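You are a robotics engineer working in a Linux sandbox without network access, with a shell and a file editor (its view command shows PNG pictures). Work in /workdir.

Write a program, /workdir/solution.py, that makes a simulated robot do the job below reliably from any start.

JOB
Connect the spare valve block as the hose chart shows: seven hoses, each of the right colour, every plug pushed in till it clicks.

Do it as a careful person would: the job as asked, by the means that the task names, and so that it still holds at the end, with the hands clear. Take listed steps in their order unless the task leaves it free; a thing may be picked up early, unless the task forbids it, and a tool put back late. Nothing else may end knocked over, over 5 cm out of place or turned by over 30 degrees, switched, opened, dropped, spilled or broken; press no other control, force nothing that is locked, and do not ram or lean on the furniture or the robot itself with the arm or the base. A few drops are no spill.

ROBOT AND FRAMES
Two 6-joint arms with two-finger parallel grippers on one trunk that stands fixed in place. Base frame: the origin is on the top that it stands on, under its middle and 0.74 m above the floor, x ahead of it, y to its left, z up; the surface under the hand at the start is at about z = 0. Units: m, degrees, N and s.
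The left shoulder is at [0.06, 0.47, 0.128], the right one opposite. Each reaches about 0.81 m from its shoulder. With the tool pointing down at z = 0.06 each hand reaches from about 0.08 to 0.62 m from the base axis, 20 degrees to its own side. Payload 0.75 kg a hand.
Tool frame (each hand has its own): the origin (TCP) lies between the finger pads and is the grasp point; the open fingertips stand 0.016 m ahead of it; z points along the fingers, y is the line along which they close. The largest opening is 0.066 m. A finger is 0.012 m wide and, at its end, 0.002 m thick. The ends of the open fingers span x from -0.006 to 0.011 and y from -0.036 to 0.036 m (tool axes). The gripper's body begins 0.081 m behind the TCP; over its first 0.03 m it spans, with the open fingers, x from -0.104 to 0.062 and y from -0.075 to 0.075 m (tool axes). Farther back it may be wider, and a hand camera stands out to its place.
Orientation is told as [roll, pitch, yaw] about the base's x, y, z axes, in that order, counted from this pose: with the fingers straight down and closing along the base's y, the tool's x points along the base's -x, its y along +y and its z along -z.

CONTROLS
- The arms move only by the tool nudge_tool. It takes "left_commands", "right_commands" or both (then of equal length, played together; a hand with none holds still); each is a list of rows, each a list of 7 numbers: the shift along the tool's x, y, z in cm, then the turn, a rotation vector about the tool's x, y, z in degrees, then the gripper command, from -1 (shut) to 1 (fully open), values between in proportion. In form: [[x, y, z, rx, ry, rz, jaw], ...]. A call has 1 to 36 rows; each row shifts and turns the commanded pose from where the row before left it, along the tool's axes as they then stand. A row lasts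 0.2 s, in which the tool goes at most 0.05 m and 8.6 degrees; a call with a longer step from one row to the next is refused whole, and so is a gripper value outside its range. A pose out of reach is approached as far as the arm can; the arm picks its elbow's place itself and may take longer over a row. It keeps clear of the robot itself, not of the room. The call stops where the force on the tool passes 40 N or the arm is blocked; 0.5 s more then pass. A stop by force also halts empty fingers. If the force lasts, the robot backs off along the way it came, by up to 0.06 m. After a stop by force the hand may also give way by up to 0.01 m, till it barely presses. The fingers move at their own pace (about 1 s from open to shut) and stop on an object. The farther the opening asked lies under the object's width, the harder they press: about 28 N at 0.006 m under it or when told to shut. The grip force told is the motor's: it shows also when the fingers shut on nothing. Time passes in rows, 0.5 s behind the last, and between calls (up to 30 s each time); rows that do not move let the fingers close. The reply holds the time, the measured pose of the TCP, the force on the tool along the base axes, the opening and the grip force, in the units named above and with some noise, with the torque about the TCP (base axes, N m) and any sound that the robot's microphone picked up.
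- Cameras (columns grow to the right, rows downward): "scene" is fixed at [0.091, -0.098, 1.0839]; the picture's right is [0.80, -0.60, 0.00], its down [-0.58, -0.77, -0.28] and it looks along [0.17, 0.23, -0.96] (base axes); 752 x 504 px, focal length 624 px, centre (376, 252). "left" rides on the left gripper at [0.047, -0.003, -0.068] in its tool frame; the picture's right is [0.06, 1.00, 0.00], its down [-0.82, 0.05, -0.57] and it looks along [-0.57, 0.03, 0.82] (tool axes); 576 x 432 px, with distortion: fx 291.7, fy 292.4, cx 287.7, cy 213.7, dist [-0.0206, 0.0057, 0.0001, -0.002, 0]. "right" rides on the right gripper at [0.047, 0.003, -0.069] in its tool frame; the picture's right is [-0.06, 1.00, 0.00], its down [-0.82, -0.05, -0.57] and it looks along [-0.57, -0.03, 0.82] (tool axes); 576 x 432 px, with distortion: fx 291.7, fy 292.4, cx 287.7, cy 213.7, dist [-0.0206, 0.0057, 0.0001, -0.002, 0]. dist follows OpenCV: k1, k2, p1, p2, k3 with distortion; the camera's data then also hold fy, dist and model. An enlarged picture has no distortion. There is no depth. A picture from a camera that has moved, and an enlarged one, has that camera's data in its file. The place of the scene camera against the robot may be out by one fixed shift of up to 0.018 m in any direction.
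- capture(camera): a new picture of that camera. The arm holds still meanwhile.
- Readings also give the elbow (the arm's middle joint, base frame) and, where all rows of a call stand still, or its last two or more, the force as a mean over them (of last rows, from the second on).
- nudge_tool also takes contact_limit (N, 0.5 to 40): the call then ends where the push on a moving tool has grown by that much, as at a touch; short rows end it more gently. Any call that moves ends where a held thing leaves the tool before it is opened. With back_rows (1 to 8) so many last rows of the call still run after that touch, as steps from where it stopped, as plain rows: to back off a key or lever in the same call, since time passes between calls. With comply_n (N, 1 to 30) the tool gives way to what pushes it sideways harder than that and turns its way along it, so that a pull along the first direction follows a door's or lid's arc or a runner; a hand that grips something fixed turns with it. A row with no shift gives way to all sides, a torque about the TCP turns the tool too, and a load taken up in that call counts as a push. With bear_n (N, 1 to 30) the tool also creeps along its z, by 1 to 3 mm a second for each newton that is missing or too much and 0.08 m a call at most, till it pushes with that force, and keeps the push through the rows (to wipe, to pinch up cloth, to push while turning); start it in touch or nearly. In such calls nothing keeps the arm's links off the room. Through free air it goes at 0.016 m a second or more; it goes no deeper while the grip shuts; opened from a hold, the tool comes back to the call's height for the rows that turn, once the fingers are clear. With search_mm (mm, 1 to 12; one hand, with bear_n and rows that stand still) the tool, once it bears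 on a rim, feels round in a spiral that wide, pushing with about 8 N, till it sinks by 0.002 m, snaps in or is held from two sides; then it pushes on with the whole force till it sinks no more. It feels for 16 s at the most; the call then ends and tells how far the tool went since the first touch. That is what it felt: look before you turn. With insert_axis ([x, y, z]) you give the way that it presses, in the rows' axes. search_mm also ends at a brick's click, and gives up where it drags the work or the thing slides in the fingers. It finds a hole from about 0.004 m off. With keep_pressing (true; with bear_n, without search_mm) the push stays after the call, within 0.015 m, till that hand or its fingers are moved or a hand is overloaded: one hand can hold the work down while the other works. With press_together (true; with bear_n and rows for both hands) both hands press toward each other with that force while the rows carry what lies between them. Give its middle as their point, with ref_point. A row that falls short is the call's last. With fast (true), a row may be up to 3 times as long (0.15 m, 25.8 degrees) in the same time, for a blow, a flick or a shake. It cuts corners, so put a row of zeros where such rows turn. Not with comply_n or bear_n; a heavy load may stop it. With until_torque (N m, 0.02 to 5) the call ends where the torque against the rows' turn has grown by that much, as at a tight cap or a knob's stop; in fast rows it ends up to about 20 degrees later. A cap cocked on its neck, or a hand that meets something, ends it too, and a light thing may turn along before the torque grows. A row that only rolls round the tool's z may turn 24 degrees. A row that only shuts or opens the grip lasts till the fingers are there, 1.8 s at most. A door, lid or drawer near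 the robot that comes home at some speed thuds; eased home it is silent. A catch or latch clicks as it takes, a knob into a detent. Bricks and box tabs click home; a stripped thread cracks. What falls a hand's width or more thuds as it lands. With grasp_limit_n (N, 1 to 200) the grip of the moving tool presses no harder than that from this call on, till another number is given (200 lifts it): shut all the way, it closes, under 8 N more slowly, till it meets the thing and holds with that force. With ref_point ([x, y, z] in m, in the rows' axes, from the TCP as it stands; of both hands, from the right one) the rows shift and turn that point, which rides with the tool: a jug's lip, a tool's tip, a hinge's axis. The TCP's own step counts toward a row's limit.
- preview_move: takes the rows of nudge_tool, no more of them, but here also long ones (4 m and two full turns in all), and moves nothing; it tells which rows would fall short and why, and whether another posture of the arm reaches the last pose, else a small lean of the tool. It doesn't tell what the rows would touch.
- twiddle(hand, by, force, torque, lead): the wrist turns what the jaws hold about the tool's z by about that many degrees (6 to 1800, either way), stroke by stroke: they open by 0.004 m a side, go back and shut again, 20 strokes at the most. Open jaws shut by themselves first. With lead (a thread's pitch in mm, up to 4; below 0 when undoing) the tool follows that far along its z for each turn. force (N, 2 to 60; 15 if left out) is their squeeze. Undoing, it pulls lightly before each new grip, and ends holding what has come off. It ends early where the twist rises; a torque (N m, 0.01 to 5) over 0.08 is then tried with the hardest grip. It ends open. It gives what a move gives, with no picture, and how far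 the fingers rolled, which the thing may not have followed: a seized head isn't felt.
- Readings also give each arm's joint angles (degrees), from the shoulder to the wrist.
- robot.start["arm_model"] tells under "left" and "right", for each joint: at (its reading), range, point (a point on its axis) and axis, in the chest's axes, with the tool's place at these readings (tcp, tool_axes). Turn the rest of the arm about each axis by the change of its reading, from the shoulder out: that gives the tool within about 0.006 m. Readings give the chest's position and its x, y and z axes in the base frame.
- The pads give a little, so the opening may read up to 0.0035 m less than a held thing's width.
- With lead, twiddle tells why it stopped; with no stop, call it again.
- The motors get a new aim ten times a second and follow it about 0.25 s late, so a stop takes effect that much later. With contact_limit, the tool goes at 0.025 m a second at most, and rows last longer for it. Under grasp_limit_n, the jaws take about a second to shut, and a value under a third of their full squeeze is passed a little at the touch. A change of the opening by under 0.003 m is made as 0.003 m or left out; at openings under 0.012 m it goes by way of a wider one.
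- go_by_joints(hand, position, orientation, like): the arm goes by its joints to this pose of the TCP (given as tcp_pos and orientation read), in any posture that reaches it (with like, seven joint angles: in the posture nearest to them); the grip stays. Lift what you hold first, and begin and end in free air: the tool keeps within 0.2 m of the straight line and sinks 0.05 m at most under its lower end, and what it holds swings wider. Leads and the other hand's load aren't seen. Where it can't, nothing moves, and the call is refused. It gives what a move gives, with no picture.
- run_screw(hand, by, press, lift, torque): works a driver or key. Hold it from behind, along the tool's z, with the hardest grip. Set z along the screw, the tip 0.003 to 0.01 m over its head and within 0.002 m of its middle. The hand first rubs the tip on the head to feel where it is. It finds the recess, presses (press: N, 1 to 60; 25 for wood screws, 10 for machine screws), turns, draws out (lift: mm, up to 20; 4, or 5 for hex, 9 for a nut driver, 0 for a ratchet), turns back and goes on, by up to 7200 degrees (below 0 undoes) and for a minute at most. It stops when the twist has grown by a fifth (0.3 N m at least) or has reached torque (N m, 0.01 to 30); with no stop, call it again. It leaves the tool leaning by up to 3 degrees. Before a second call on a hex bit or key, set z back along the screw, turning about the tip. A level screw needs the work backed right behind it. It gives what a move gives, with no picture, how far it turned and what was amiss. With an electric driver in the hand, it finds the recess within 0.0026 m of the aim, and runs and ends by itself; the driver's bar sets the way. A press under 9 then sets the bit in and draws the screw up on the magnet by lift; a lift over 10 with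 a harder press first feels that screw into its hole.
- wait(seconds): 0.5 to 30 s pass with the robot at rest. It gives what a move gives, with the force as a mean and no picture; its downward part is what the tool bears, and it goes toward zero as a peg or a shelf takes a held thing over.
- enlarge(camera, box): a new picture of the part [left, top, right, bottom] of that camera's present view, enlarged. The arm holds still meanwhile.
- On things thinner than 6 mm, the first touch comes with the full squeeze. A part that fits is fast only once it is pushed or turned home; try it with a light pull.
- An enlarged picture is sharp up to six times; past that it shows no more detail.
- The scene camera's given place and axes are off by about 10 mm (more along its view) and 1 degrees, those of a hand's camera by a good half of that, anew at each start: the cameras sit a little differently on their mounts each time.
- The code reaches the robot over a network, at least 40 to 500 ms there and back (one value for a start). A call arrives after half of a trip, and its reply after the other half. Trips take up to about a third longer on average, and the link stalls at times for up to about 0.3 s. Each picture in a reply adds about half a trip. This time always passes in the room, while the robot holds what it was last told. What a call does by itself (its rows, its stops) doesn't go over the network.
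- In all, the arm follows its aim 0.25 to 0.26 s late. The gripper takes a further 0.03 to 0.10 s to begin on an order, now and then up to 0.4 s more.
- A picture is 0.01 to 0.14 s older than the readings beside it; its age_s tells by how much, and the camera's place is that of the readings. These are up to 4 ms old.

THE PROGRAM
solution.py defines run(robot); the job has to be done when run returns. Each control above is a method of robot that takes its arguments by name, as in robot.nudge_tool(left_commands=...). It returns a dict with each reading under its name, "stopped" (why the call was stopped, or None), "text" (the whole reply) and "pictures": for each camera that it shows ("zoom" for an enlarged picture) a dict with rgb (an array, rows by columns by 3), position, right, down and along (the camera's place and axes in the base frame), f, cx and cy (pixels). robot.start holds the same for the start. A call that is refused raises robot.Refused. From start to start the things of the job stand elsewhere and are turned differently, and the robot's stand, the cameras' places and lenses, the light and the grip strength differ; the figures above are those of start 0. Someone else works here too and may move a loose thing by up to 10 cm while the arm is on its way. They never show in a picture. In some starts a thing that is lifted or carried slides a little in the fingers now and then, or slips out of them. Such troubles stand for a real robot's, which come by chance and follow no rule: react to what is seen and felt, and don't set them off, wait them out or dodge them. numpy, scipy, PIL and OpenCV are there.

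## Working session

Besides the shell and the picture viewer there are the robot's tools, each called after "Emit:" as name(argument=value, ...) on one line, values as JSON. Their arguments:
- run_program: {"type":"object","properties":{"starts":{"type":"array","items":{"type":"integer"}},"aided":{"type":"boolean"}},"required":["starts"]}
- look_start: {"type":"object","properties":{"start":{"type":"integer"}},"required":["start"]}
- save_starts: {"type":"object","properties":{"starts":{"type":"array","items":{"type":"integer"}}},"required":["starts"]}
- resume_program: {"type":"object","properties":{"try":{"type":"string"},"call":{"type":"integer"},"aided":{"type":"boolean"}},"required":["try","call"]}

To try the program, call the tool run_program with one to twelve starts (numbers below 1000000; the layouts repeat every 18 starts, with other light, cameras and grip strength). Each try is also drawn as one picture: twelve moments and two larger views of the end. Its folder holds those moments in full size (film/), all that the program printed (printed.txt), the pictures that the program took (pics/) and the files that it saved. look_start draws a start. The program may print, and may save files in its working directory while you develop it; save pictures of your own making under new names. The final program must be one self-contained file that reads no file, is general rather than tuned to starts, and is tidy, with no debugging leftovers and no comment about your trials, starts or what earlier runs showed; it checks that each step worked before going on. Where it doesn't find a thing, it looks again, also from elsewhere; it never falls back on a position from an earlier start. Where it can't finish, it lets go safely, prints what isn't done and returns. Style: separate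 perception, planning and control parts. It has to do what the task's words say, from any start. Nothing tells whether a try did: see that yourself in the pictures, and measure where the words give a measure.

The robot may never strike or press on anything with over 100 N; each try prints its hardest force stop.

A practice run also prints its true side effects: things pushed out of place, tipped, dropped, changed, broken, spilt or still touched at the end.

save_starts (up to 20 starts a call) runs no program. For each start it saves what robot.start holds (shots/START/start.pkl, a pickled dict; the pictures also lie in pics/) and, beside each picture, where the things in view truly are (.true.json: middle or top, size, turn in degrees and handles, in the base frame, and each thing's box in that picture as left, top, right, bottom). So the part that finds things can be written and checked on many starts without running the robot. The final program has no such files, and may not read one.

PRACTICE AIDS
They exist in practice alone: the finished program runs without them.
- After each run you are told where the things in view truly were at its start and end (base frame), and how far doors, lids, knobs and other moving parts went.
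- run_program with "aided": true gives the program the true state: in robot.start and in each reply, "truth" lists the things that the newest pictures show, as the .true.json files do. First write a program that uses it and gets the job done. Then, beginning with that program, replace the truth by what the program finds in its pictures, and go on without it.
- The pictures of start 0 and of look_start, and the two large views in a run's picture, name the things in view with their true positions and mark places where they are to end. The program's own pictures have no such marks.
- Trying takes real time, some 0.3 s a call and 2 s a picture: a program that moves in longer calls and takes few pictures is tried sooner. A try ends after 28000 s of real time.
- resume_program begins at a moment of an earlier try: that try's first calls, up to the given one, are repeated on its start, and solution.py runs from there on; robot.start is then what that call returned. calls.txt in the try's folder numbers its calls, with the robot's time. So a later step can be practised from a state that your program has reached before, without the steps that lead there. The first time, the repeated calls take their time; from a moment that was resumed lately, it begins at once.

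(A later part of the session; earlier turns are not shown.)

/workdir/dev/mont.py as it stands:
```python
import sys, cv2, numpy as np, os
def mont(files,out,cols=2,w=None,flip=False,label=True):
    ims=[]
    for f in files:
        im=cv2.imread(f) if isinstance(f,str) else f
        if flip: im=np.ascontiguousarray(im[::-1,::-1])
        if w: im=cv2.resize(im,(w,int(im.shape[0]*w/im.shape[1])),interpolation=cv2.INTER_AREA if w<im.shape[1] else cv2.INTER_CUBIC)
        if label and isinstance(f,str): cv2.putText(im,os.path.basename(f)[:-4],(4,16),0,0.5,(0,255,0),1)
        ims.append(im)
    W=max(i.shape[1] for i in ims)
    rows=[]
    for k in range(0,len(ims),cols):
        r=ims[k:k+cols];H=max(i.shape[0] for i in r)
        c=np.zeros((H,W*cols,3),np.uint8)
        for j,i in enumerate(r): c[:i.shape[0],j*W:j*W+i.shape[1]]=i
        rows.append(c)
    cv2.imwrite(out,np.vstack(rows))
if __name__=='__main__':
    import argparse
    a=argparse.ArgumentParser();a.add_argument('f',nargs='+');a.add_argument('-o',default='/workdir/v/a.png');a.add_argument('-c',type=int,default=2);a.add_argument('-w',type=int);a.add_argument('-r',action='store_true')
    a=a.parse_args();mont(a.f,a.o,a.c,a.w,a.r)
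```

```bash
cd /workdir && ls src dev && wc -l src/*.py && cat src/a_geometry.py src/b_view.py src/c_block.py
```

```text
dev:
__pycache__
an1.py
an2.py
an3.py
base0.py
base1.py
data.py
exp.py
kin.py
lib.py
mont.py
plot.py
reach.py
ref.pkl
spy.py
t1.py
t10.py
t11.py
t2.py
t3.py
t4.py
t5.py
t6.py
t7.py
t8.py
t9.py

src:
a_geometry.py
b_view.py
c_block.py
d_plugs.py
e_fit.py
f_trace.py
k_plan.py
m_kin.py
n_arm.py
p_hand.py
   75 src/a_geometry.py
  100 src/b_view.py
  132 src/c_block.py
   99 src/d_plugs.py
  139 src/e_fit.py
   68 src/f_trace.py
   81 src/k_plan.py
   69 src/m_kin.py
  182 src/n_arm.py
  219 src/p_hand.py
 1164 total
import itertools

import cv2
import numpy as np
from scipy import ndimage
from scipy.optimize import least_squares
from scipy.spatial.transform import Rotation

# ----------------------------------------------------------------------------
# Geometry
# ----------------------------------------------------------------------------

TOOL_DOWN = np.diag([-1.0, 1.0, -1.0])
UP = np.array([0.0, 0.0, 1.0])


def unit(v):
    return np.asarray(v, float) / np.linalg.norm(v)


def turn(vector):
    return Rotation.from_rotvec(vector).as_matrix()


def turn_vector(matrix):
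    return Rotation.from_matrix(matrix).as_rotvec()


def euler(roll, pitch, yaw):
    return Rotation.from_euler("xyz", [roll, pitch, yaw], degrees=True).as_matrix()


def pose(position=(0, 0, 0), rotation=np.eye(3)):
    matrix = np.eye(4)
    matrix[:3, :3], matrix[:3, 3] = rotation, position
    return matrix


def small_pose(six):
    return pose(six[:3], turn(six[3:]))


def inverse(matrix):
    return pose(-matrix[:3, :3].T @ matrix[:3, 3], matrix[:3, :3].T)


def apply(matrix, points):
    return np.asarray(points, float) @ matrix[:3, :3].T + matrix[:3, 3]


def difference(to, of):
    """Shift and turn, in the outer frame, that take one pose to another."""
    return np.r_[to[:3, 3] - of[:3, 3], turn_vector(to[:3, :3] @ of[:3, :3].T)]


def box_corners(xs, ys, zs):
    return np.array(list(itertools.product(xs, ys, zs)), float)


def ramp(values, zero, one):
    return np.clip((values - zero) / (one - zero), 0, 1)


def wrap(degrees):
    return (degrees + 180.0) % 360.0 - 180.0


def heading(vector):
    return np.degrees(np.arctan2(vector[1], vector[0]))


def direction(degrees):
    return np.array([np.cos(np.radians(degrees)), np.sin(np.radians(degrees)), 0.0])


# ----------------------------------------------------------------------------
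# Perception: pictures
# ----------------------------------------------------------------------------

class View:
    """One picture with its lens model and the camera pose that the robot reports."""

    def __init__(self, picture):
        self.rgb = np.asarray(picture["rgb"], np.float32)
        axes = np.array([picture["right"], picture["down"], picture["along"]]).T
        self.reported = pose(picture["position"], Rotation.from_matrix(axes).as_matrix())
        self.focal = np.array([picture["f"], picture.get("fy", picture["f"])])
        self.centre = np.array([picture["cx"], picture["cy"]]) - 0.5
        self.dist = np.asarray(picture.get("dist", np.zeros(5)), float)
        self.size = np.array(self.rgb.shape[1::-1])
        self.camera = self.reported
        self.hidden = np.zeros(self.rgb.shape[:2], np.uint8)

    def _distort(self, x, y):
        k1, k2, p1, p2, _ = self.dist
        r2 = np.minimum(x * x + y * y, 4.0)
        gain = 1 + k1 * r2 + k2 * r2 * r2
        return np.stack([x * gain + 2 * p1 * x * y + p2 * (r2 + 2 * x * x),
                         y * gain + p1 * (r2 + 2 * y * y) + 2 * p2 * x * y], -1)

    def pixels(self, points):
        """Pixels of points given in the camera's frame."""
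        depth = np.maximum(points[..., 2], 1e-4)
        return self._distort(points[..., 0] / depth, points[..., 1] / depth) * self.focal + self.centre

    def rays(self, pixels):
        """Directions (of depth one) in the camera's frame through these pixels."""
        seen = (np.asarray(pixels, float) - self.centre) / self.focal
        ideal = seen.copy()
        for _ in range(4):
            ideal += seen - self._distort(ideal[..., 0], ideal[..., 1])
        return np.concatenate([ideal, np.ones(ideal.shape[:-1] + (1,))], -1)

    def shows(self, pixels, margin=0):
        return np.all((pixels >= margin) & (pixels <= self.size - 1 - margin), -1)

    def hide(self, corners):
        """Mark the outline of a convex body, its corners given in the camera's frame, as hiding what lies behind."""
        points = (corners[:, None, None] + np.linspace(0, 1, 9)[:, None] * (corners - corners[:, None])[:, :, None])
        points = points[points[..., 2] > 0.01]
        if len(points):
            pixels = np.clip(points[:, :2] / points[:, 2:] * self.focal + self.centre, -3e4, 3e4)
            cv2.fillConvexPoly(self.hidden, cv2.convexHull(np.round(pixels).astype(np.int32)), 1)

    def sample(self, points, image=None):
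        """The picture's values at a grid of camera-frame points, and where they are valid."""
        pixels = self.pixels(points).astype(np.float32)
        image = self.rgb if image is None else image
        hidden = cv2.remap(self.hidden, pixels, None, cv2.INTER_NEAREST, borderValue=1)
        values = cv2.remap(image, pixels, None, cv2.INTER_LINEAR, borderMode=cv2.BORDER_REPLICATE)
        return values, (hidden == 0) & (points[..., 2] > 0.01)


def log_colour(rgb):
    return np.log(rgb + np.float32(14.0))


def blueness(rgb):
    logs = log_colour(rgb)
    return logs[..., 2] - logs[..., 0]


def yellowness(rgb):
    logs = log_colour(rgb)
    return (logs[..., 0] + logs[..., 1]) / 2 - logs[..., 2]


def redness(rgb):
    logs = log_colour(rgb)
    return logs[..., 0] - logs[..., 1]


def lightness(rgb):
    return log_colour(rgb).mean(-1)


def plane_grid(centre, across, along, half_width, half_height, step):
    """Points of a rectangle in space, as rows by columns by 3."""
    columns = np.arange(-round(half_width / step), round(half_width / step) + 1) * step
    rows = np.arange(-round(half_height / step), round(half_height / step) + 1) * step
    return centre + columns[None, :, None] * across + rows[:, None, None] * along


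def peak(score):
    """Sub-pixel (column, row) and height of a score map's maximum; None if it lies on the border."""
    row, column = np.unravel_index(np.argmax(score), score.shape)
    if not (0 < row < score.shape[0] - 1 and 0 < column < score.shape[1] - 1):
        return None

    def vertex(a, b, c):
        return 0.5 * (a - c) / min(a - 2 * b + c, -1e-9)
    return (np.array([column + vertex(*score[row, column - 1:column + 2]),
                      row + vertex(*score[row - 1:row + 2, column])]), float(score[row, column]))


# ----------------------------------------------------------------------------
# Perception: the valve block
# Its frame: origin in the mouth of port 4, x into the ports, y to the left, z up.
# ----------------------------------------------------------------------------

PITCH = 0.034
LOWER_ROW_HEIGHT = 0.034
UPPER_ROW = np.array([0.0555, 0.0, 0.0655])
NUMBERS, LETTERS = "1234567", "ABCDEFG"
PORTS = {name: np.array([0.0, (3 - i) * PITCH, 0.0]) + UPPER_ROW * (row is LETTERS)
         for row in (NUMBERS, LETTERS) for i, name in enumerate(row)}
BLOCK_PARTS = [box_corners((-0.007, 0.098), (-0.141, 0.141), (-0.034, -0.029)),
               box_corners((0.0, 0.08), (-0.131, 0.131), (-0.034, 0.016)),
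               box_corners((0.0, 0.08), (-0.12, 0.12), (0.0, 0.03)),
               box_corners((0.0555, 0.082), (-0.123, 0.123), (0.0, 0.098))]
MARK_STEP = 0.0005


class Mark:
    """A flat feature of the block that can be matched in a picture."""

    def __init__(self, kind, port, offset, on_top=False):
        self.kind, self.port = kind, port
        self.centre = PORTS[port] + offset
        self.across = np.array([0.0, 1.0, 0.0])
        self.along = np.array([1.0, 0.0, 0.0]) if on_top else UP
        self.normal = UP if on_top else np.array([-1.0, 0.0, 0.0])
        self.channel = {"ring": blueness, "yellow": yellowness, "white": lightness, "button": redness}[kind]
        self.half = {"ring": (0.011, 0.011), "button": (0.006, 0.006)}.get(kind, (0.012, 0.0095))
        x, y, _ = np.moveaxis(plane_grid(0, *np.eye(3)[:2], *self.half, MARK_STEP), -1, 0)
        radius = np.hypot(x, y)
        inside = {"ring": np.minimum(0.009 - radius, radius - 0.0055),
                  "button": 0.003 - radius}.get(kind, np.minimum(0.009 - abs(x), 0.0072 - abs(y)))
        self.template = np.clip(0.5 + inside / 0.001, 0, 1).astype(np.float32)

    def match(self, view, block, reach):
        """Pixel and quality of this mark near where the block's pose (in the camera) puts it."""
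        centre = apply(block, self.centre)
        if -unit(centre) @ block[:3, :3] @ self.normal < 0.25 or not view.shows(view.pixels(centre), 4):
            return None
        grid = plane_grid(self.centre, self.across, self.along, self.half[0] + reach, self.half[1] + reach, MARK_STEP)
        patch = self.channel(view.sample(apply(block, grid))[0])
        if self.kind in ("yellow", "white"):
            patch = cv2.morphologyEx(patch, cv2.MORPH_CLOSE, np.ones((9, 9), np.uint8))
        found = peak(cv2.matchTemplate(patch, self.template, cv2.TM_CCOEFF_NORMED))
        if found is None or found[1] < 0.8:
            return None
        shift = found[0] * MARK_STEP - reach
        return view.pixels(apply(block, self.centre + shift[0] * self.across + shift[1] * self.along)), found[1]


MARKS = ([Mark("ring", port, 0.0) for port in PORTS]
         + [Mark("yellow", port, [0, 0, 0.0192]) for port in LETTERS]
         + [Mark("yellow", port, [0.0118, 0, 0.030], on_top=True) for port in LETTERS]
         + [Mark("white", port, [0, 0, -0.0192]) for port in NUMBERS]
         + [Mark("button", port, [0.0383, 0, 0.0285], on_top=True) for port in NUMBERS])


def fit_block(view, guess, points, pixels, spread, noise=0.5):
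    """Robust pose of the block in the camera from matched points, held loosely to the guess."""
    points, pixels = np.array(points), np.array(pixels)
    pivot = pose(points.mean(0))

    def moved(six):
        return guess @ pivot @ small_pose(six) @ inverse(pivot)

    def misfit(six):
        return np.r_[((view.pixels(apply(moved(six), points)) - pixels) / noise).ravel(), six / spread]
    six = np.zeros(6)
    for scale in (20.0, 2.0):
        six = least_squares(misfit, six, loss="cauchy", f_scale=scale, x_scale=spread, max_nfev=25).x
    block = moved(six)
    return block, np.linalg.norm(view.pixels(apply(block, points)) - pixels, axis=1)


def track_block(view, guess, reach=0.013):
    """Refine the block's pose in the camera. Returns it with the marks that agree, or None."""
    block, spread = guess, np.array([0.01] * 3 + [0.04] * 3)
    for reach in (reach, 0.004):
        found = [(mark, mark.match(view, block, reach)) for mark in MARKS]
        found = [(mark, hit[0]) for mark, hit in found if hit]
        if len(found) < 4:
            return None
        block, errors = fit_block(view, block, [m.centre for m, _ in found], [p for _, p in found], spread)
    good = [mark for (mark, _), error in zip(found, errors) if error < 1.5]
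    return (block, good) if len(good) >= 4 else None


def ring_centres(view):
    """Pixels of the closed blue rings in a picture."""
    blue = cv2.GaussianBlur(blueness(view.rgb), (0, 0), 0.7)
    centres = []
    for level in np.median(blue) + np.arange(0.2, 1.3, 0.15):
        contours, tree = cv2.findContours((blue > level).astype(np.uint8), cv2.RETR_CCOMP, cv2.CHAIN_APPROX_NONE)
        for contour, links in zip(contours, tree[0] if contours else []):
            area = cv2.contourArea(contour)
            if links[2] < 0 or not 60 < area < 6000 or not 0.15 < cv2.contourArea(contours[links[2]]) / area < 0.7:
                continue
            centre, axes, _ = cv2.fitEllipse(contour)
            if abs(area / (np.pi / 4 * axes[0] * axes[1]) - 1) < 0.06 and all(
                    np.linalg.norm(c - centre) > 4 for c in centres):
                centres.append(np.array(centre))
    return np.array(centres).reshape(-1, 2)


def find_block(view):
    """The block's pose in the camera with no guess; it counts only if both of its ends are seen."""
    rings = ring_centres(view)
    if len(rings) < 7:
        return None
    rays = view.rays(rings) @ view.reported[:3, :3].T
    eye, model = view.reported[:3, 3], np.array(list(PORTS.values()))
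    gaps = np.linalg.norm(rings[:, None] - rings, axis=2) + np.eye(len(rings)) * 1e6
    spread, best = np.array([0.03] * 3 + [0.15] * 3), (0, None)
    for a in np.argsort(np.linalg.norm(rings - rings.mean(0), axis=1))[:5]:
        pair = sorted([a, int(np.argmin(gaps[a]))], key=lambda i: -rays[i, 1] / np.linalg.norm(rays[i]))
        level = rays[pair] / np.linalg.norm(rays[pair].mean(0))
        left, right = eye + level * PITCH / np.linalg.norm(level[0] - level[1])
        for port in NUMBERS[:-1] + LETTERS[:-1]:
            block, matched = inverse(view.reported) @ pose(left - PORTS[port]), []
            for gate in (0.4, 0.4, 0.25, 0.1):
                distance = np.linalg.norm(view.pixels(apply(block, model))[:, None] - rings, axis=2)
                matched = np.flatnonzero(distance.min(1) < gate * gaps[a].min())
                if len(matched) < 3:
                    break
                block, _ = fit_block(view, block, model[matched], rings[distance.argmin(1)[matched]], spread, 2.0)
            if len(matched) > best[0] and {0, 6} <= set(matched % 7):
                best = (len(matched), block)
    tracked = track_block(view, best[1]) if best[0] >= 7 else None
    return tracked if tracked and len(tracked[1]) >= 16 else None
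```

```bash
cd /workdir && cat src/k_plan.py src/m_kin.py src/n_arm.py
```

```text
# ----------------------------------------------------------------------------
# Planning
# ----------------------------------------------------------------------------

LEANS = (22.0, 14.0, 30.0)
PLUG_TO_PLUG = HOSE_LENGTH - 2 * COLLAR_END
HANG_HEIGHT = 0.26
POST_RADIUS, POST_ROOM = 0.05, 0.13
GRIPPER_POINTS = np.vstack([
    box_corners((-0.002, 0.007), (-0.015, 0.015), [0.016]),
    box_corners((-0.014, 0.014), (-0.03, 0.03), [-0.025]),
    box_corners((-0.03, 0.03), np.linspace(-0.075, 0.075, 5), (-0.078, -0.11)),
    box_corners((0.035, 0.062), (-0.025, 0.0, 0.025), (-0.068, -0.11)),
    box_corners((-0.06, -0.12), (-0.03, 0.0, 0.03), (-0.1, -0.145))])


def grip_pose(lean):
    """The tool in the frame of the plug that it holds: fingers on the hexagon's rear half, just off the table."""
    height = 0.005 * np.cos(np.radians(lean)) + 0.0074 * np.sin(np.radians(lean)) - 0.0066
    return pose([-0.004, 0.0, height], euler(0, -lean, 0) @ TOOL_DOWN) @ pose([0, 0, -0.011])


def level(position, yaw, roll=0.0):
    return pose(position, euler(roll, 0, yaw))


def unrolled(frame, up=UP):
    """A plug's frame turned about its axis till its z is nearest to the given direction."""
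    left = unit(np.cross(up, frame[:3, 0]))
    return pose(frame[:3, 3], np.array([frame[:3, 0], left, np.cross(frame[:3, 0], left)]).T)


def clearance(tool, block):
    """The gripper's distance from the block, the boards behind it and the robot's post."""
    points = apply(tool, GRIPPER_POINTS)
    local = apply(inverse(block), points)
    gaps = [np.linalg.norm(local - np.clip(local, part.min(0), part.max(0)), axis=1) for part in BLOCK_PARTS]
    gaps.append(np.maximum(0.115 - local[:, 0], local[:, 2] - 0.24))
    gaps.append(np.hypot(points[:, 0], points[:, 1]) - np.where(points[:, 2] < 0.1, POST_RADIUS, 0.03))
    return float(np.min(gaps))


def tail_places(block, ports, sign):
    """Where the loose ends of hoses plugged into these ports are to lie: fanned out, clear of the post."""
    places, last = {}, None
    for port in sorted(ports, key=lambda name: PORTS[name][1] * sign):
        root = apply(block, PORTS[port] - [HEX_HALF, 0, 0])
        for angle in np.arange(5.0, 60.0):
            place = root + (PLUG_TO_PLUG - 0.01) * direction(180 - angle * sign)
            clear = np.hypot(*place[:2]) > POST_ROOM and place[1] * sign > 0.04
            if clear and (last is None or (place[1] - last[1]) * sign > 0.045):
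                break
        places[port] = last = place * [1, 1, 0]
    return places


def laying_route(start, mouth, tail):
    """Plug poses that lift a hose till it hangs, set its loose end down and draw it out toward a port."""
    forward = unit((mouth[:3, 3] - tail) * [1, 1, 0])
    back = -unit(start[:3, 0] * [1, 1, 0])
    ground = start[:3, 3] * [1, 1, 0]
    top = ground + back * (0.14 if ground[0] > mouth[0, 3] else 0.03) + HANG_HEIGHT * UP
    first, last = heading(start[:3, 0]), heading(forward)
    return [level(ground + (top - ground) * [0.2, 0.2, 0.45], first), level(top, first),
            level(tail + 0.12 * forward + HANG_HEIGHT * UP, last), level(tail + 0.125 * forward + 0.21 * UP, last),
            level(tail + 0.2 * forward + 0.12 * UP, last)]


def looping_route(start, root, mouth, arm):
    """Plug poses that bring a hose's loose end up and round to an upper port, with slack all the way."""
    first = arm.unwound(heading(start[:3, 0]))
    anchor = apply(root, [-0.03, 0, 0])
    aside = [0, -0.015 * arm.sign, 0]
    turning = np.array([anchor[0] - 0.13, (anchor[1] + start[1, 3]) / 2, anchor[2] + 0.09])
    if abs(first) < 60 or start[0, 3] > turning[0]:
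        return [level(np.r_[start[:2, 3], 0.13], first), level(apply(mouth, [-0.1, 0, 0.03]), 0.0)]
    return [level(start[:3, 3] + (anchor - start[:3, 3]) * [0.2, 0.2, 0] + 0.06 * UP, first * 0.92),
            level(turning, first * 0.62), level(apply(mouth, np.add([-0.16, 0, 0.035], aside)), first * 0.33),
            level(apply(mouth, [-0.1, 0, 0.025]), first * 0.08)]


# ----------------------------------------------------------------------------
# Control: one arm
# ----------------------------------------------------------------------------

MOVING_JOINTS = [0, 1, 3, 4, 5, 6]
SHOULDER, ELBOW = 1, 2
FULL_GAP = 0.066
WRIST_MIDDLE = 65.0


def finger_corners(gap, side):
    """A convex body that encloses one finger, in the tool's frame."""
    tip = box_corners((-0.003, 0.0085), (-0.001, 0.003), [0.017])
    root = box_corners((-0.025, 0.025), (-0.001, 0.04), [-0.06])
    return (np.vstack([tip, root]) + [0, gap / 2, 0]) * [1, side, 1]


class Chain:
    """Forward and inverse kinematics from the robot's own arm model."""

    def __init__(self, start, side):
        model = start["arm_model"][side]
        chest = pose(start["chest position"], Rotation.from_matrix(np.transpose(start["chest axes"])).as_matrix())
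        self.rest = np.radians(model["at"])[MOVING_JOINTS]
        self.limits = np.radians(model["range"])[MOVING_JOINTS]
        self.points = apply(chest, model["point"])[MOVING_JOINTS]
        self.axes = np.array([unit(chest[:3, :3] @ model["axis"][j]) for j in MOVING_JOINTS])
        self.cross = np.array([np.cross(np.eye(3), axis) for axis in self.axes])
        self.tool = chest @ pose(model["tcp"], Rotation.from_matrix(np.transpose(model["tool_axes"])).as_matrix())

    def frames(self, joints):
        frames = [np.eye(4)]
        for angle, cross, point in zip(joints - self.rest, self.cross, self.points):
            rotation = np.eye(3) + np.sin(angle) * cross + (1 - np.cos(angle)) * cross @ cross
            frames.append(frames[-1] @ pose(point - rotation @ point, rotation))
        return np.array(frames[1:])

    def forward(self, joints):
        return self.frames(joints)[-1] @ self.tool

    def jacobian(self, joints):
        frames = self.frames(joints)
        axes = np.einsum("nij,nj->ni", frames[:, :3, :3], self.axes)
        points = np.einsum("nij,nj->ni", frames[:, :3, :3], self.points) + frames[:, :3, 3]
        return np.vstack([np.cross(axes, (frames[-1] @ self.tool)[:3, 3] - points).T, axes.T])

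    def inverse(self, target, joints):
        """The joint angles nearest to the given ones that reach the pose, or None."""
        for _ in range(40):
            error = difference(target, self.forward(joints))
            if np.abs(error).max() < 1e-5:
                return joints
            jacobian = self.jacobian(joints)
            step = np.linalg.solve(jacobian.T @ jacobian + 1e-5 * np.eye(6), jacobian.T @ error)
            joints = joints + step * min(1.0, 0.4 / np.abs(step).max())
        return None

    def margin(self, joints):
        """How far, in degrees, the nearest joint is from its limit."""
        return np.degrees(np.minimum(joints - self.limits[:, 0], self.limits[:, 1] - joints).min())


def between(start, end, shift, degrees):
    """Evenly spaced poses after the start up to the end, in steps no longer than those given."""
    six = difference(end, start)
    count = max(1, int(np.ceil(max(np.linalg.norm(six[:3]) / shift, np.degrees(np.linalg.norm(six[3:])) / degrees))))
    return [pose(start[:3, 3] + six[:3] * t, turn(six[3:] * t) @ start[:3, :3]) for t in np.arange(1, count + 1) / count]


class OutOfReach(Exception):
    pass


class Arm:
    """Moves one arm in true coordinates: it allows for joint offsets and for friction in the joints."""

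    def __init__(self, robot, side):
        self.robot, self.side = robot, side
        self.sign = 1.0 if side == "left" else -1.0
        self.chain = Chain(robot.start, side)
        self.offsets = np.zeros(6)
        self.mount_error = np.zeros(6)
        self.jaw = 1.0
        self.joints = self.chain.rest
        self._read(robot.start)
        self.aim = self.chain.forward(self.joints)
        self.moving = np.zeros(6)
        self.lens = View(robot.start["pictures"][side])
        camera = self.lens.reported
        self.given_mount = pose([0.047, -0.003 * self.sign, -0.0686], self.aim[:3, :3].T @ camera[:3, :3])
        self.camera_bias = camera[:3, 3] - (self.aim @ self.given_mount)[:3, 3]

    def _read(self, reply):
        def own(name):
            return np.array(reply[f"{self.side}_{name}"], float)
        coarse = np.radians(own("joint angles"))[MOVING_JOINTS]
        read = pose(own("tcp_pos"), euler(*own("orientation")) @ TOOL_DOWN)
        weights = np.array([1e4] * 3 + [1e3] * 3)
        rows = np.vstack([self.chain.jacobian(coarse) * weights[:, None], np.eye(6) * 1e3])
        misfit = np.r_[difference(read, self.chain.forward(coarse)) * weights, np.zeros(6)]
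        self.joints = coarse + np.linalg.lstsq(rows, misfit, rcond=None)[0]
        self.force, self.gap = own("force"), float(own("finger_gap"))
        self.reply = reply

    @property
    def tool(self):
        return self.chain.forward(self.joints + self.offsets)

    @property
    def mount(self):
        return self.given_mount @ small_pose(self.mount_error)

    def look(self, box=None):
        """A new picture from the hand's camera, with the joint angles and the camera pose that go with it."""
        if box is None:
            view = View(self.robot.capture(camera=self.side)["pictures"][self.side])
        else:
            view = View(self.robot.enlarge(camera=self.side, box=[int(b) for b in box])["pictures"]["zoom"])
        read = pose(-self.camera_bias) @ view.reported @ inverse(self.given_mount)
        joints = self.chain.inverse(read, self.joints)
        view.joints = self.joints = self.joints if joints is None else joints
        view.camera = self.tool @ self.mount
        for side in (-1, 1):
            view.hide(apply(inverse(self.mount), finger_corners(self.gap, side)))
        return view

    def zoom(self, point, radius):
        """An enlarged picture of what lies within this radius of a point."""
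        seen = apply(inverse(self.tool @ self.mount), point)
        half = max(self.lens.size[1] / 12, radius / seen[2] * self.lens.focal[0]) * self.lens.size / self.lens.size[1]
        half = np.minimum(half, self.lens.size / 2)
        middle = np.clip(self.lens.pixels(seen), half, self.lens.size - half)
        return self.look(np.r_[middle - half, middle + half])

    def unwound(self, yaw):
        """The same heading, counted within the turn that this arm's wrist has."""
        return wrap(yaw + WRIST_MIDDLE * self.sign) - WRIST_MIDDLE * self.sign

    def sweep(self, start, end, shift, degrees):
        """Poses along a straight line that turn about the vertical the way the wrist allows."""
        first, last = (self.unwound(heading(frame[:3, 1]) - 90) for frame in (start, end))
        tilts = [euler(0, 0, -yaw) @ frame[:3, :3] for yaw, frame in ((first, start), (last, end))]
        tilt, way = turn_vector(tilts[1] @ tilts[0].T), end[:3, 3] - start[:3, 3]
        count = np.ceil(max(np.linalg.norm(way) / shift, np.hypot(last - first, np.degrees(np.linalg.norm(tilt))) / degrees, 1))
        return [pose(start[:3, 3] + way * t, euler(0, 0, first + (last - first) * t) @ turn(tilt * t) @ tilts[0])
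                for t in np.arange(1, count + 1) / count]

    def solve(self, waypoints, shift=0.03, degrees=6.0, joints=None):
        """Joint readings along straight lines through the waypoints; raises OutOfReach."""
        joints = (self.joints if joints is None else joints) + self.offsets
        here, path = self.chain.forward(joints), []
        for waypoint in waypoints:
            for here in self.sweep(here, waypoint, shift, degrees):
                joints = self.chain.inverse(here, joints)
                if joints is None or self.chain.margin(joints - self.offsets) < 2.0:
                    raise OutOfReach(f"the {self.side} arm cannot reach {here[:3, 3].round(3)}")
                path.append(joints - self.offsets)
        return path

    def lag(self, joints, moving):
        """How far each joint's command has to lead it so that it moves in the given sense."""
        reach = np.linalg.norm((self.chain.forward(joints)[:3, 3] - self.chain.points[0])[:2])
        forward = np.array([0.12, 0.75, 0.35, 0.35, 0.3, 0.15])
        backward = np.array([0.12, max(0.3, 3.7 * reach - 0.55), 0.4, 0.05, 0.35, 0.15])
        return np.radians(np.where(moving > 0, forward, backward) * moving)

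    def send(self, aims, still=0, **options):
        """Run through commanded poses, in as few calls as they fit. Returns why it stopped, or None."""
        rows = []
        for target in list(aims) + [aims[-1] if aims else self.aim] * still:
            for aim in between(self.aim, target, 0.048, 8.4):
                step = inverse(self.aim) @ aim
                rows.append([*(step[:3, 3] * 100).tolist(), *np.degrees(turn_vector(step[:3, :3])).tolist(), self.jaw])
                self.aim = aim
        for first in range(0, len(rows), 36):
            self._read(self.robot.nudge_tool(**{f"{self.side}_commands": rows[first:first + 36]}, **options))
            if self.reply["stopped"]:
                self.aim, self.moving = self.chain.forward(self.joints), np.zeros(6)
                return self.reply["stopped"]
        return None

    def follow(self, path, still=0, **options):
        """Run along a path of joint readings, leading each joint by its friction."""
        aims, last = [], self.joints
        for joints in path:
            self.moving = np.where(np.abs(joints - last) > np.radians(0.1), np.sign(joints - last), self.moving)
            aims.append(self.chain.forward(joints + self.lag(joints, self.moving)))
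            last = joints
        return self.send(aims, still, **options)

    def move(self, *waypoints, shift=0.03, degrees=6.0, still=0, **options):
        return self.follow(self.solve(waypoints, shift, degrees), still, **options)

    def settle(self, target, tolerance=0.001, tries=6):
        """Creep up on a nearby pose. Small errors are taken out with the shoulder, which sticks most, at rest."""
        for _ in range(tries):
            error = difference(target, self.tool)
            if np.linalg.norm(error[:3]) < tolerance and np.linalg.norm(error[3:]) < np.radians(1.5):
                return True
            weights = np.array([1.0] * 3 + [0.03] * 3)
            jacobian = self.chain.jacobian(self.joints + self.offsets) * weights[:, None]
            step = np.linalg.lstsq(jacobian, error * weights, rcond=None)[0]
            if abs(step[SHOULDER]) < np.radians(0.7):
                jacobian[:, SHOULDER] = 0.0
                step = np.linalg.lstsq(jacobian, error * weights, rcond=None)[0]
            command = self.chain.inverse(self.aim, self.joints)
            lead = (self.joints if command is None else command) - self.joints
            sense = np.where(np.abs(step) > np.radians(0.03), np.sign(step), 0.0)
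            needed = 0.7 * self.lag(self.joints, sense)
            lead = np.where(sense * (needed - lead) > 0, needed, lead)
            if sense[SHOULDER] == 0:
                lead[SHOULDER] = np.clip(lead[SHOULDER], np.radians(-0.8), np.radians(0.2))
            self.moving = np.where(sense != 0, sense, self.moving)
            if self.send([self.chain.forward(self.joints + step + lead)], still=1):
                return False
        return np.linalg.norm(difference(target, self.tool)[:3]) < tolerance

    def grip(self, gap):
        self.jaw = float(np.clip(2 * gap / FULL_GAP - 1, -1, 1))
        self.send([], still=1)


class Calibration:
    """Fits an arm's joint offsets, its camera's mount and the block's place to its views of the block."""

    SPREAD = np.r_[1e-4, np.radians([0.7, 1.0, 2.5, 2.5, 2.5]), [0.007] * 3, np.radians([0.7] * 3), 0.1, 0.1, 0.001, 0.3]

    def __init__(self, arm):
        self.arm, self.sightings = arm, []
        self.values, self.block = np.zeros(16), None

    def _block(self, values):
        return pose(self.first + values[12:15], turn(UP * values[15]))

    def _misfit(self, scaled):
        values, arm = scaled * self.SPREAD, self.arm
        mount, block = arm.given_mount @ small_pose(values[6:12]), self._block(values)
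        weights = np.array([1 / 0.0006] * 3 + [1 / np.radians(0.25)] * 3)
        errors = [difference(arm.chain.forward(joints + values[:6]) @ mount @ seen, block) * weights
                  for joints, seen in self.sightings]
        return np.concatenate([e / (1 + e @ e / 60) ** 0.25 for e in errors] + [scaled])

    def add(self, view, seen):
        if not self.sightings:
            self.first = np.r_[(view.camera @ seen)[:2, 3], LOWER_ROW_HEIGHT]
        self.sightings.append((view.joints, seen))
        self.values = least_squares(self._misfit, self.values / self.SPREAD, max_nfev=15).x * self.SPREAD
        self.arm.offsets, self.arm.mount_error = self.values[:6], self.values[6:12]
        self.block = self._block(self.values)
```

```bash
cd /workdir && cat src/p_hand.py solution.py dev/spy.py dev/lib.py
```

```text
# ----------------------------------------------------------------------------
# Control: what one hand does with a plug
# ----------------------------------------------------------------------------

JOINT_STIFFNESS = np.array([200.0, 250.0, 300.0, 100.0, 250.0, 10.0])
PICK_GAP, RELEASE_GAP, HOSE_GAP = 0.027, 0.022, 0.0085
LYING_SPREAD = np.r_[0.003, 0.003, 0.002, np.radians([5, 5, 7])]
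HELD_SPREAD = np.r_[0.004, 0.0012, 0.003, np.radians([5, 9, 3])]
GOOD_FIT = 0.19


class Setback(Exception):
    """A step has not worked; the hand has to recover and look again."""


def camera_pose(position, roll, pitch, yaw, sign):
    """A tool pose given for the left hand, mirrored for the right one."""
    return pose(np.multiply(position, [1, sign, 1]), euler(roll * sign, pitch, yaw * sign) @ TOOL_DOWN)


class Hand(Arm):
    def __init__(self, robot, side):
        super().__init__(robot, side)
        self.block = None
        self.held = None

    def go(self, *waypoints, still=0, shift=0.04, degrees=7.5):
        stopped = self.move(*waypoints, shift=shift, degrees=degrees, still=still)
        if stopped:
            raise Setback(stopped)

    def travel(self, target, still=2):
        """Go to a pose by way of a height that clears the block."""
        def raised(frame):
            return pose([0, 0, max(0.0, 0.17 - frame[2, 3])]) @ frame
        self.go(raised(self.tool), raised(target), target, still=still)

    def park(self):
        self.travel(camera_pose([0.2, 0.42, 0.3], 0, 0, -20, self.sign), still=0)

    def calibrate(self):
        """Find the block, then learn the arm's errors from several views of it."""
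        calibration = Calibration(self)
        for position, *angles in (([0.24, 0.10, 0.16], 0, -50, -22), ([0.22, 0.03, 0.14], 0, -45, 0),
                                  ([0.22, -0.02, 0.14], -10, -30, 0), ([0.2, 0.15, 0.2], 0, -35, -35)):
            self.go(camera_pose(position, *angles, self.sign), still=2)
            view = self.look()
            found = find_block(view)
            if found:
                calibration.add(view, found[0])
                break
        else:
            raise Setback("the valve block was not found")
        for position, *angles in (([-0.14, 0.15, 0.09], 0, -20, -40), ([-0.11, 0.06, 0.14], 0, -8, 0),
                                  ([-0.09, 0.03, 0.08], -20, -35, 0), ([-0.12, 0.05, 0.06], 10, -40, 20)):
            targets = (calibration.block @ camera_pose(np.add(position, [0, aside, 0]), *angles, self.sign)
                       for aside in np.arange(0, 0.11, 0.02))
            target = next((t for t in targets if self.ease(t) > 0), None)
            if target is None:
                continue
            self.go(target, still=2)
            view = self.look()
            found = find_block(view) if len(calibration.sightings) == 1 else None
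            found = found or track_block(view, inverse(view.camera) @ calibration.block)
            if found and len(found[1]) >= 12:
                calibration.add(view, found[0])
        if len(calibration.sightings) < 3:
            raise Setback("too few views of the valve block")
        self.block = calibration.block

    def ease(self, *waypoints):
        """Degrees by which the elbow stays more bent than 40 at the last waypoint; very low if out of reach."""
        try:
            return np.degrees(self.solve(waypoints, 0.06, 20.0)[-1][ELBOW]) - 40.0
        except OutOfReach:
            return -np.inf

    def mouth(self, port):
        return self.block @ pose(PORTS[port])

    def survey(self, survey, place, aside):
        """Add a view of the strip of table that runs ahead at this distance to the hand's own side."""
        self.grip(FULL_GAP)
        self.travel(camera_pose([place, aside - 0.05, 0.25], 0, 0, -90, self.sign))
        survey.add(self.look())

    def locate(self, plug, lean):
        """Look again from close above and return the plug's exact frame; follows it if it has been moved."""
        self.grip(FULL_GAP)
        for height in (0.11, 0.11, 0.11):
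            self.travel(pose(height * UP) @ level(plug.centre, plug.yaw) @ grip_pose(0.0))
            near = Survey(self.block)
            near.add(self.look(), 0.2)
            offsets = [np.linalg.norm(p.centre - plug.centre) + 0.0004 * abs(wrap(p.yaw - plug.yaw))
                       if p.colour == plug.colour and p.score > 0.6 else np.inf for p in near.plugs]
            if min(offsets, default=np.inf) > 0.03:
                raise Setback("the plug is no longer where it was seen")
            plug = near.plugs[int(np.argmin(offsets))]
            break
        self.go(pose(0.045 * UP) @ plug.frame @ grip_pose(lean), still=2)
        view = self.zoom(plug.centre, 0.035)
        fitted, quality = fit_plug(view, inverse(view.camera) @ plug.frame, LYING_SPREAD)
        if quality < GOOD_FIT:
            raise Setback("the plug's outline was not found")
        return unrolled(view.camera @ fitted)

    def pick(self, frame, lean):
        frame = frame.copy()
        if frame[2, 3] < PLUG_HEIGHT + 0.002:
            frame = level(np.r_[frame[:2, 3], max(frame[2, 3], PLUG_HEIGHT - 0.001)], heading(frame[:3, 0]))
        target = frame @ grip_pose(lean)
        self.jaw = 2 * PICK_GAP / FULL_GAP - 1
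        self.go(pose(0.025 * UP) @ target, still=3, shift=0.01)
        self.creep([pose(height * UP) @ target for height in (0.012, 0.004, 0.0, 0.0)])
        self.grip(0.0)
        self.send([], still=1)
        if not 0.0125 < self.gap < 0.0175:
            raise Setback(f"the fingers closed to {self.gap * 1000:.1f} mm instead of on a plug")
        self.held = inverse(grip_pose(lean))

    def creep(self, targets):
        """Pass through nearby poses one call at a time, each time making up for what the joints fell short."""
        for target in targets:
            step = self.solve([target])[-1] - self.joints
            lead = self.command - self.joints
            sense = np.where(np.abs(step) > np.radians(0.03), np.sign(step), 0.0)
            needed = 0.8 * self.lag(self.joints, sense)
            lead = np.where(sense * (needed - lead) > 0, needed, lead)
            lead = np.clip(lead, 1.6 * self.lag(self.joints, -np.ones(6)), 1.6 * self.lag(self.joints, np.ones(6)))
            self.moving = np.where(sense != 0, sense, self.moving)
            stopped = self.send([self.chain.forward(self.joints + step + lead)], still=1)
            if stopped:
                raise Setback(stopped)

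    @property
    def command(self):
        joints = self.chain.inverse(self.aim, self.joints)
        return self.joints if joints is None else joints

    def carry(self, frames, still=0, shift=0.03):
        self.go(*[frame @ inverse(self.held) for frame in frames], still=still, shift=shift)
        if self.gap < 0.009:
            raise Setback("the plug has left the fingers")

    def inspect(self):
        """Measure how the plug sits in the fingers. Returns the picture."""
        view = self.zoom(apply(self.tool @ self.held, [0.012, 0, 0]), 0.03)
        fitted, quality = fit_plug(view, inverse(self.mount) @ self.held, HELD_SPREAD)
        if quality < GOOD_FIT:
            raise Setback("the plug's outline was not found in the fingers")
        self.held = unrolled(self.mount @ fitted, -UP)
        return view

    def roll_for(self, mouth):
        """The least roll about a port's axis that leaves the arm bent enough to push."""
        rolls = np.arange(0, 26, 5) * -self.sign
        eases = [self.ease(mouth @ level([-0.06, 0, 0.06], 0, roll) @ inverse(self.held),
                           mouth @ level([0, 0, 0], 0, roll) @ inverse(self.held)) for roll in rolls]
        return rolls[np.argmax(np.minimum(eases, 8.0))]

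    def press(self, mouth, point, newtons, advance):
        """Push on along a port's axis by so much more, drawing a point of the tool toward that axis."""
        tool = self.tool
        jacobian = self.chain.jacobian(self.joints + self.offsets)
        jacobian[:3] += np.cross(jacobian[3:].T, tool[:3, :3] @ point).T
        error = -apply(inverse(mouth) @ tool, point)
        force = mouth[:3, :3] @ np.r_[newtons, np.clip(error[1:] * 1000, -2, 2)]
        step = jacobian[:3].T @ force / JOINT_STIFFNESS + np.linalg.solve(jacobian, np.r_[mouth[:3, 0] * advance, 0, 0, 0])
        stopped = self.send([self.chain.forward(self.command + step)], still=1)
        return "snap" in str(self.reply.get("heard", "")), stopped

    def relax(self):
        self.send([self.chain.forward(self.joints)], still=1)
        self.moving = np.zeros(6)

    def start_plug(self, mouth):
        """Line the plug up with the port and push its stem in as far as the grip on its sides allows."""
        def tool_at(depth):
            return mouth @ pose([depth - STEM_TIP, 0, 0]) @ inverse(self.held)
        self.go(tool_at(-0.035), tool_at(-0.018), still=2, shift=0.012)
        view = self.inspect()
        upright = unrolled(mouth)
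        ring = fit_ring(view, inverse(view.camera) @ upright)
        if ring is None:
            raise Setback("the port's ring was not found")
        mouth = pose((view.camera @ ring)[:3, 3], mouth[:3, :3])
        self.creep([tool_at(depth) for depth in np.arange(-0.014, 0.0001, 0.002)])
        before = self.force @ mouth[:3, 0]
        for _ in range(12):
            snapped, stopped = self.press(mouth, apply(self.held, [0.01, 0, 0]), 1.5, 0.001)
            depth = apply(inverse(mouth) @ self.tool @ self.held, [STEM_TIP, 0, 0])[0]
            if snapped or stopped or depth > 0.008 or before - self.force @ mouth[:3, 0] > 15:
                break
        return mouth, depth, snapped

    def push_home(self, mouth, depth):
        """Take the hose loosely behind the collar and push on the collar till the plug clicks."""
        self.relax()
        self.grip(RELEASE_GAP)
        self.held = None
        behind = mouth @ pose([depth - STEM_TIP - 0.021, 0, -0.005]) @ grip_pose(LEANS[0])
        self.go(pose(-0.004 * mouth[:3, 0]) @ behind, still=1, shift=0.01)
        self.creep([pose(-0.002 * mouth[:3, 0]) @ behind, behind])
        self.grip(HOSE_GAP)
        point = apply(inverse(grip_pose(LEANS[0])), [0, 0, 0.005])
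        for step in range(26):
            snapped, stopped = self.press(mouth, point, 3.0, 0.001 if step < 5 else 0.0)
            if snapped or stopped:
                break
        self.relax()
        return snapped

    def let_go(self):
        self.held = None
        self.grip(RELEASE_GAP)
        tool = self.tool
        self.go(pose(-0.03 * unit(tool[:3, 2] * [0, 1, 1])) @ tool, pose(0.07 * UP) @ tool, shift=0.02)


import sys;sys.path.insert(0,'/workdir/dev')
from spy import *
@spied
def run(robot):
    L,R=Hand(robot,'left'),Hand(robot,'right')
    R.park()
    for H,ports,cols in ((L,'3',['blue']*4),(R,'5',['black','black','red'])):
        H.calibrate();tails=tail_places(H.block,'1234' if H is L else '567',H.sign);print(H.side,H.block[:3,3],{k:v.round(3) for k,v in tails.items()})
        for port,col in zip(ports,cols):
            S=Survey(H.block)
            for a in (0.12,0.24,0.36): H.survey(S,0.28,a)
            ps=[p for p in S.plugs if p.score>0.75 and p.colour==col and 0.14<p.centre[0]<0.34 and abs(p.yaw)>120]
            p=min(ps,key=lambda p:p.centre[1]*H.sign);print(port,'plug',p.centre,p.yaw)
            f=H.locate(p,22);H.pick(f,22)
            m=H.mouth(port);route=laying_route(f,m,tails[port])
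            for i,w in enumerate(route):
                H.carry([w],still=2*(i>1))
            roll=H.roll_for(m);print(' roll',roll)
            m,depth,sn=H.start_plug(m@level([0,0,0],0,roll));print(' depth',depth,sn)
            checkpoint(robot,'started',H,m,depth);return
            if not sn: print(' home',H.push_home(m,depth))
            H.let_go()
        S=Survey(H.block)
        for a in (0.12,0.24): H.survey(S,0.24,a)
        print([(p.centre[:2].round(3),round(p.yaw)) for p in S.plugs if p.centre[0]<0.2])
        H.park()
from exp import *
import lib,traceback,functools
G_=lib.__dict__
OUT=[]
def pack(v):
    d=dict(v.__dict__);d['rgb']=v.rgb.astype(np.uint8);d.pop('materials',0);return d
def mm(x): return (np.asarray(x)*1000).round(1)
def wrapf(name,after,owner=None):
    f=getattr(owner,name) if owner else G_[name]
    f=getattr(f,'_orig',f)
    def g(*a,**k):
        r=f(*a,**k);after(r,*a,**k);return r
    g._orig=f
    if owner: setattr(owner,name,g)
    else: G_[name]=g
def _fit(r,v,g,sp,**k):
    e=inverse(g)@r[0];print('   fit q %.2f'%r[1],mm(e[:3,3]),rpy(e[:3,:3]).round(1));OUT.append(dict(tag='fit',v=pack(v),guess=g,P=r[0],q=r[1],spread=sp))
def _ring(r,v,m):
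    print('   ring',None if r is None else mm((inverse(m)@r)[:3,3]));OUT.append(dict(tag='ring',v=pack(v),guess=m,P=r))
def _press(r,h,mouth,point,n,adv):
    print('   press',mm(apply(inverse(mouth)@h.tool,point)),(h.force@mouth[:3,:3]).round(0),round(h.gap*1000,1),'SNAP' if r[0] else '','STOP' if r[1] else '')
def _creep(r,h,t):
    d=difference(h.tool,t[-1]);print('   creep err',mm(d[:3]),np.degrees(d[3:]).round(1),'F',h.force)
wrapf('fit_plug',_fit);wrapf('fit_ring',_ring);wrapf('press',_press,Hand);wrapf('creep',_creep,Hand)
def spied(main):
    def run(robot):
        robot=Log(robot)
        try: main(robot)
        except Exception: traceback.print_exc(file=sys.stdout)
        finally: robot.save();pickle.dump(OUT,open('data.pkl','wb'))
    return run
class _P(pickle.Pickler):
    def persistent_id(s,o): return 'robot' if isinstance(o,Log) else None
def checkpoint(robot,tag,*objs):
    n=len(robot.log)-1+getattr(robot,'base',0) if 'base' in robot.__dict__ else len(robot.log)-1
    with open(f'ck_{n}.pkl','wb') as f: _P(f).dump(objs)
    print('CK',n,tag)
def resume(robot,run,n):
    class U(pickle.Unpickler):
        def persistent_load(s,p): return robot
    robot.base=n
    return U(open(f'/workdir/runs/{run}/ck_{n}.pkl','rb')).load()
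import glob,json,pickle,sys,os,time
sys.path.insert(0,'/workdir/dev')
for _f in sorted(glob.glob('/workdir/src/[a-y]_*.py')): exec(compile(open(_f).read(),_f,'exec'))
from mont import mont
from plot import plot,grid
np.set_printoptions(precision=4,suppress=True,linewidth=160)
def load(path):
    p=json.load(open(path[:-4]+'.json'));p['rgb']=cv2.imread(path)[...,::-1];return View(p)
def bgr(v): return np.ascontiguousarray(np.clip(v.rgb if hasattr(v,'rgb') else v,0,255).astype(np.uint8)[...,::-1])
def rpy(R): return Rotation.from_matrix(R).as_euler('xyz',degrees=True)
def drawblock(im,v,B,good=()):
    for m in MARKS:
        p=v.pixels(apply(B,m.centre))
        if v.shows(p): cv2.circle(im,tuple(np.round(p*8).astype(int)),16,(0,255,0) if m in good else (0,0,255),-1,cv2.LINE_AA,3)
    return im
```

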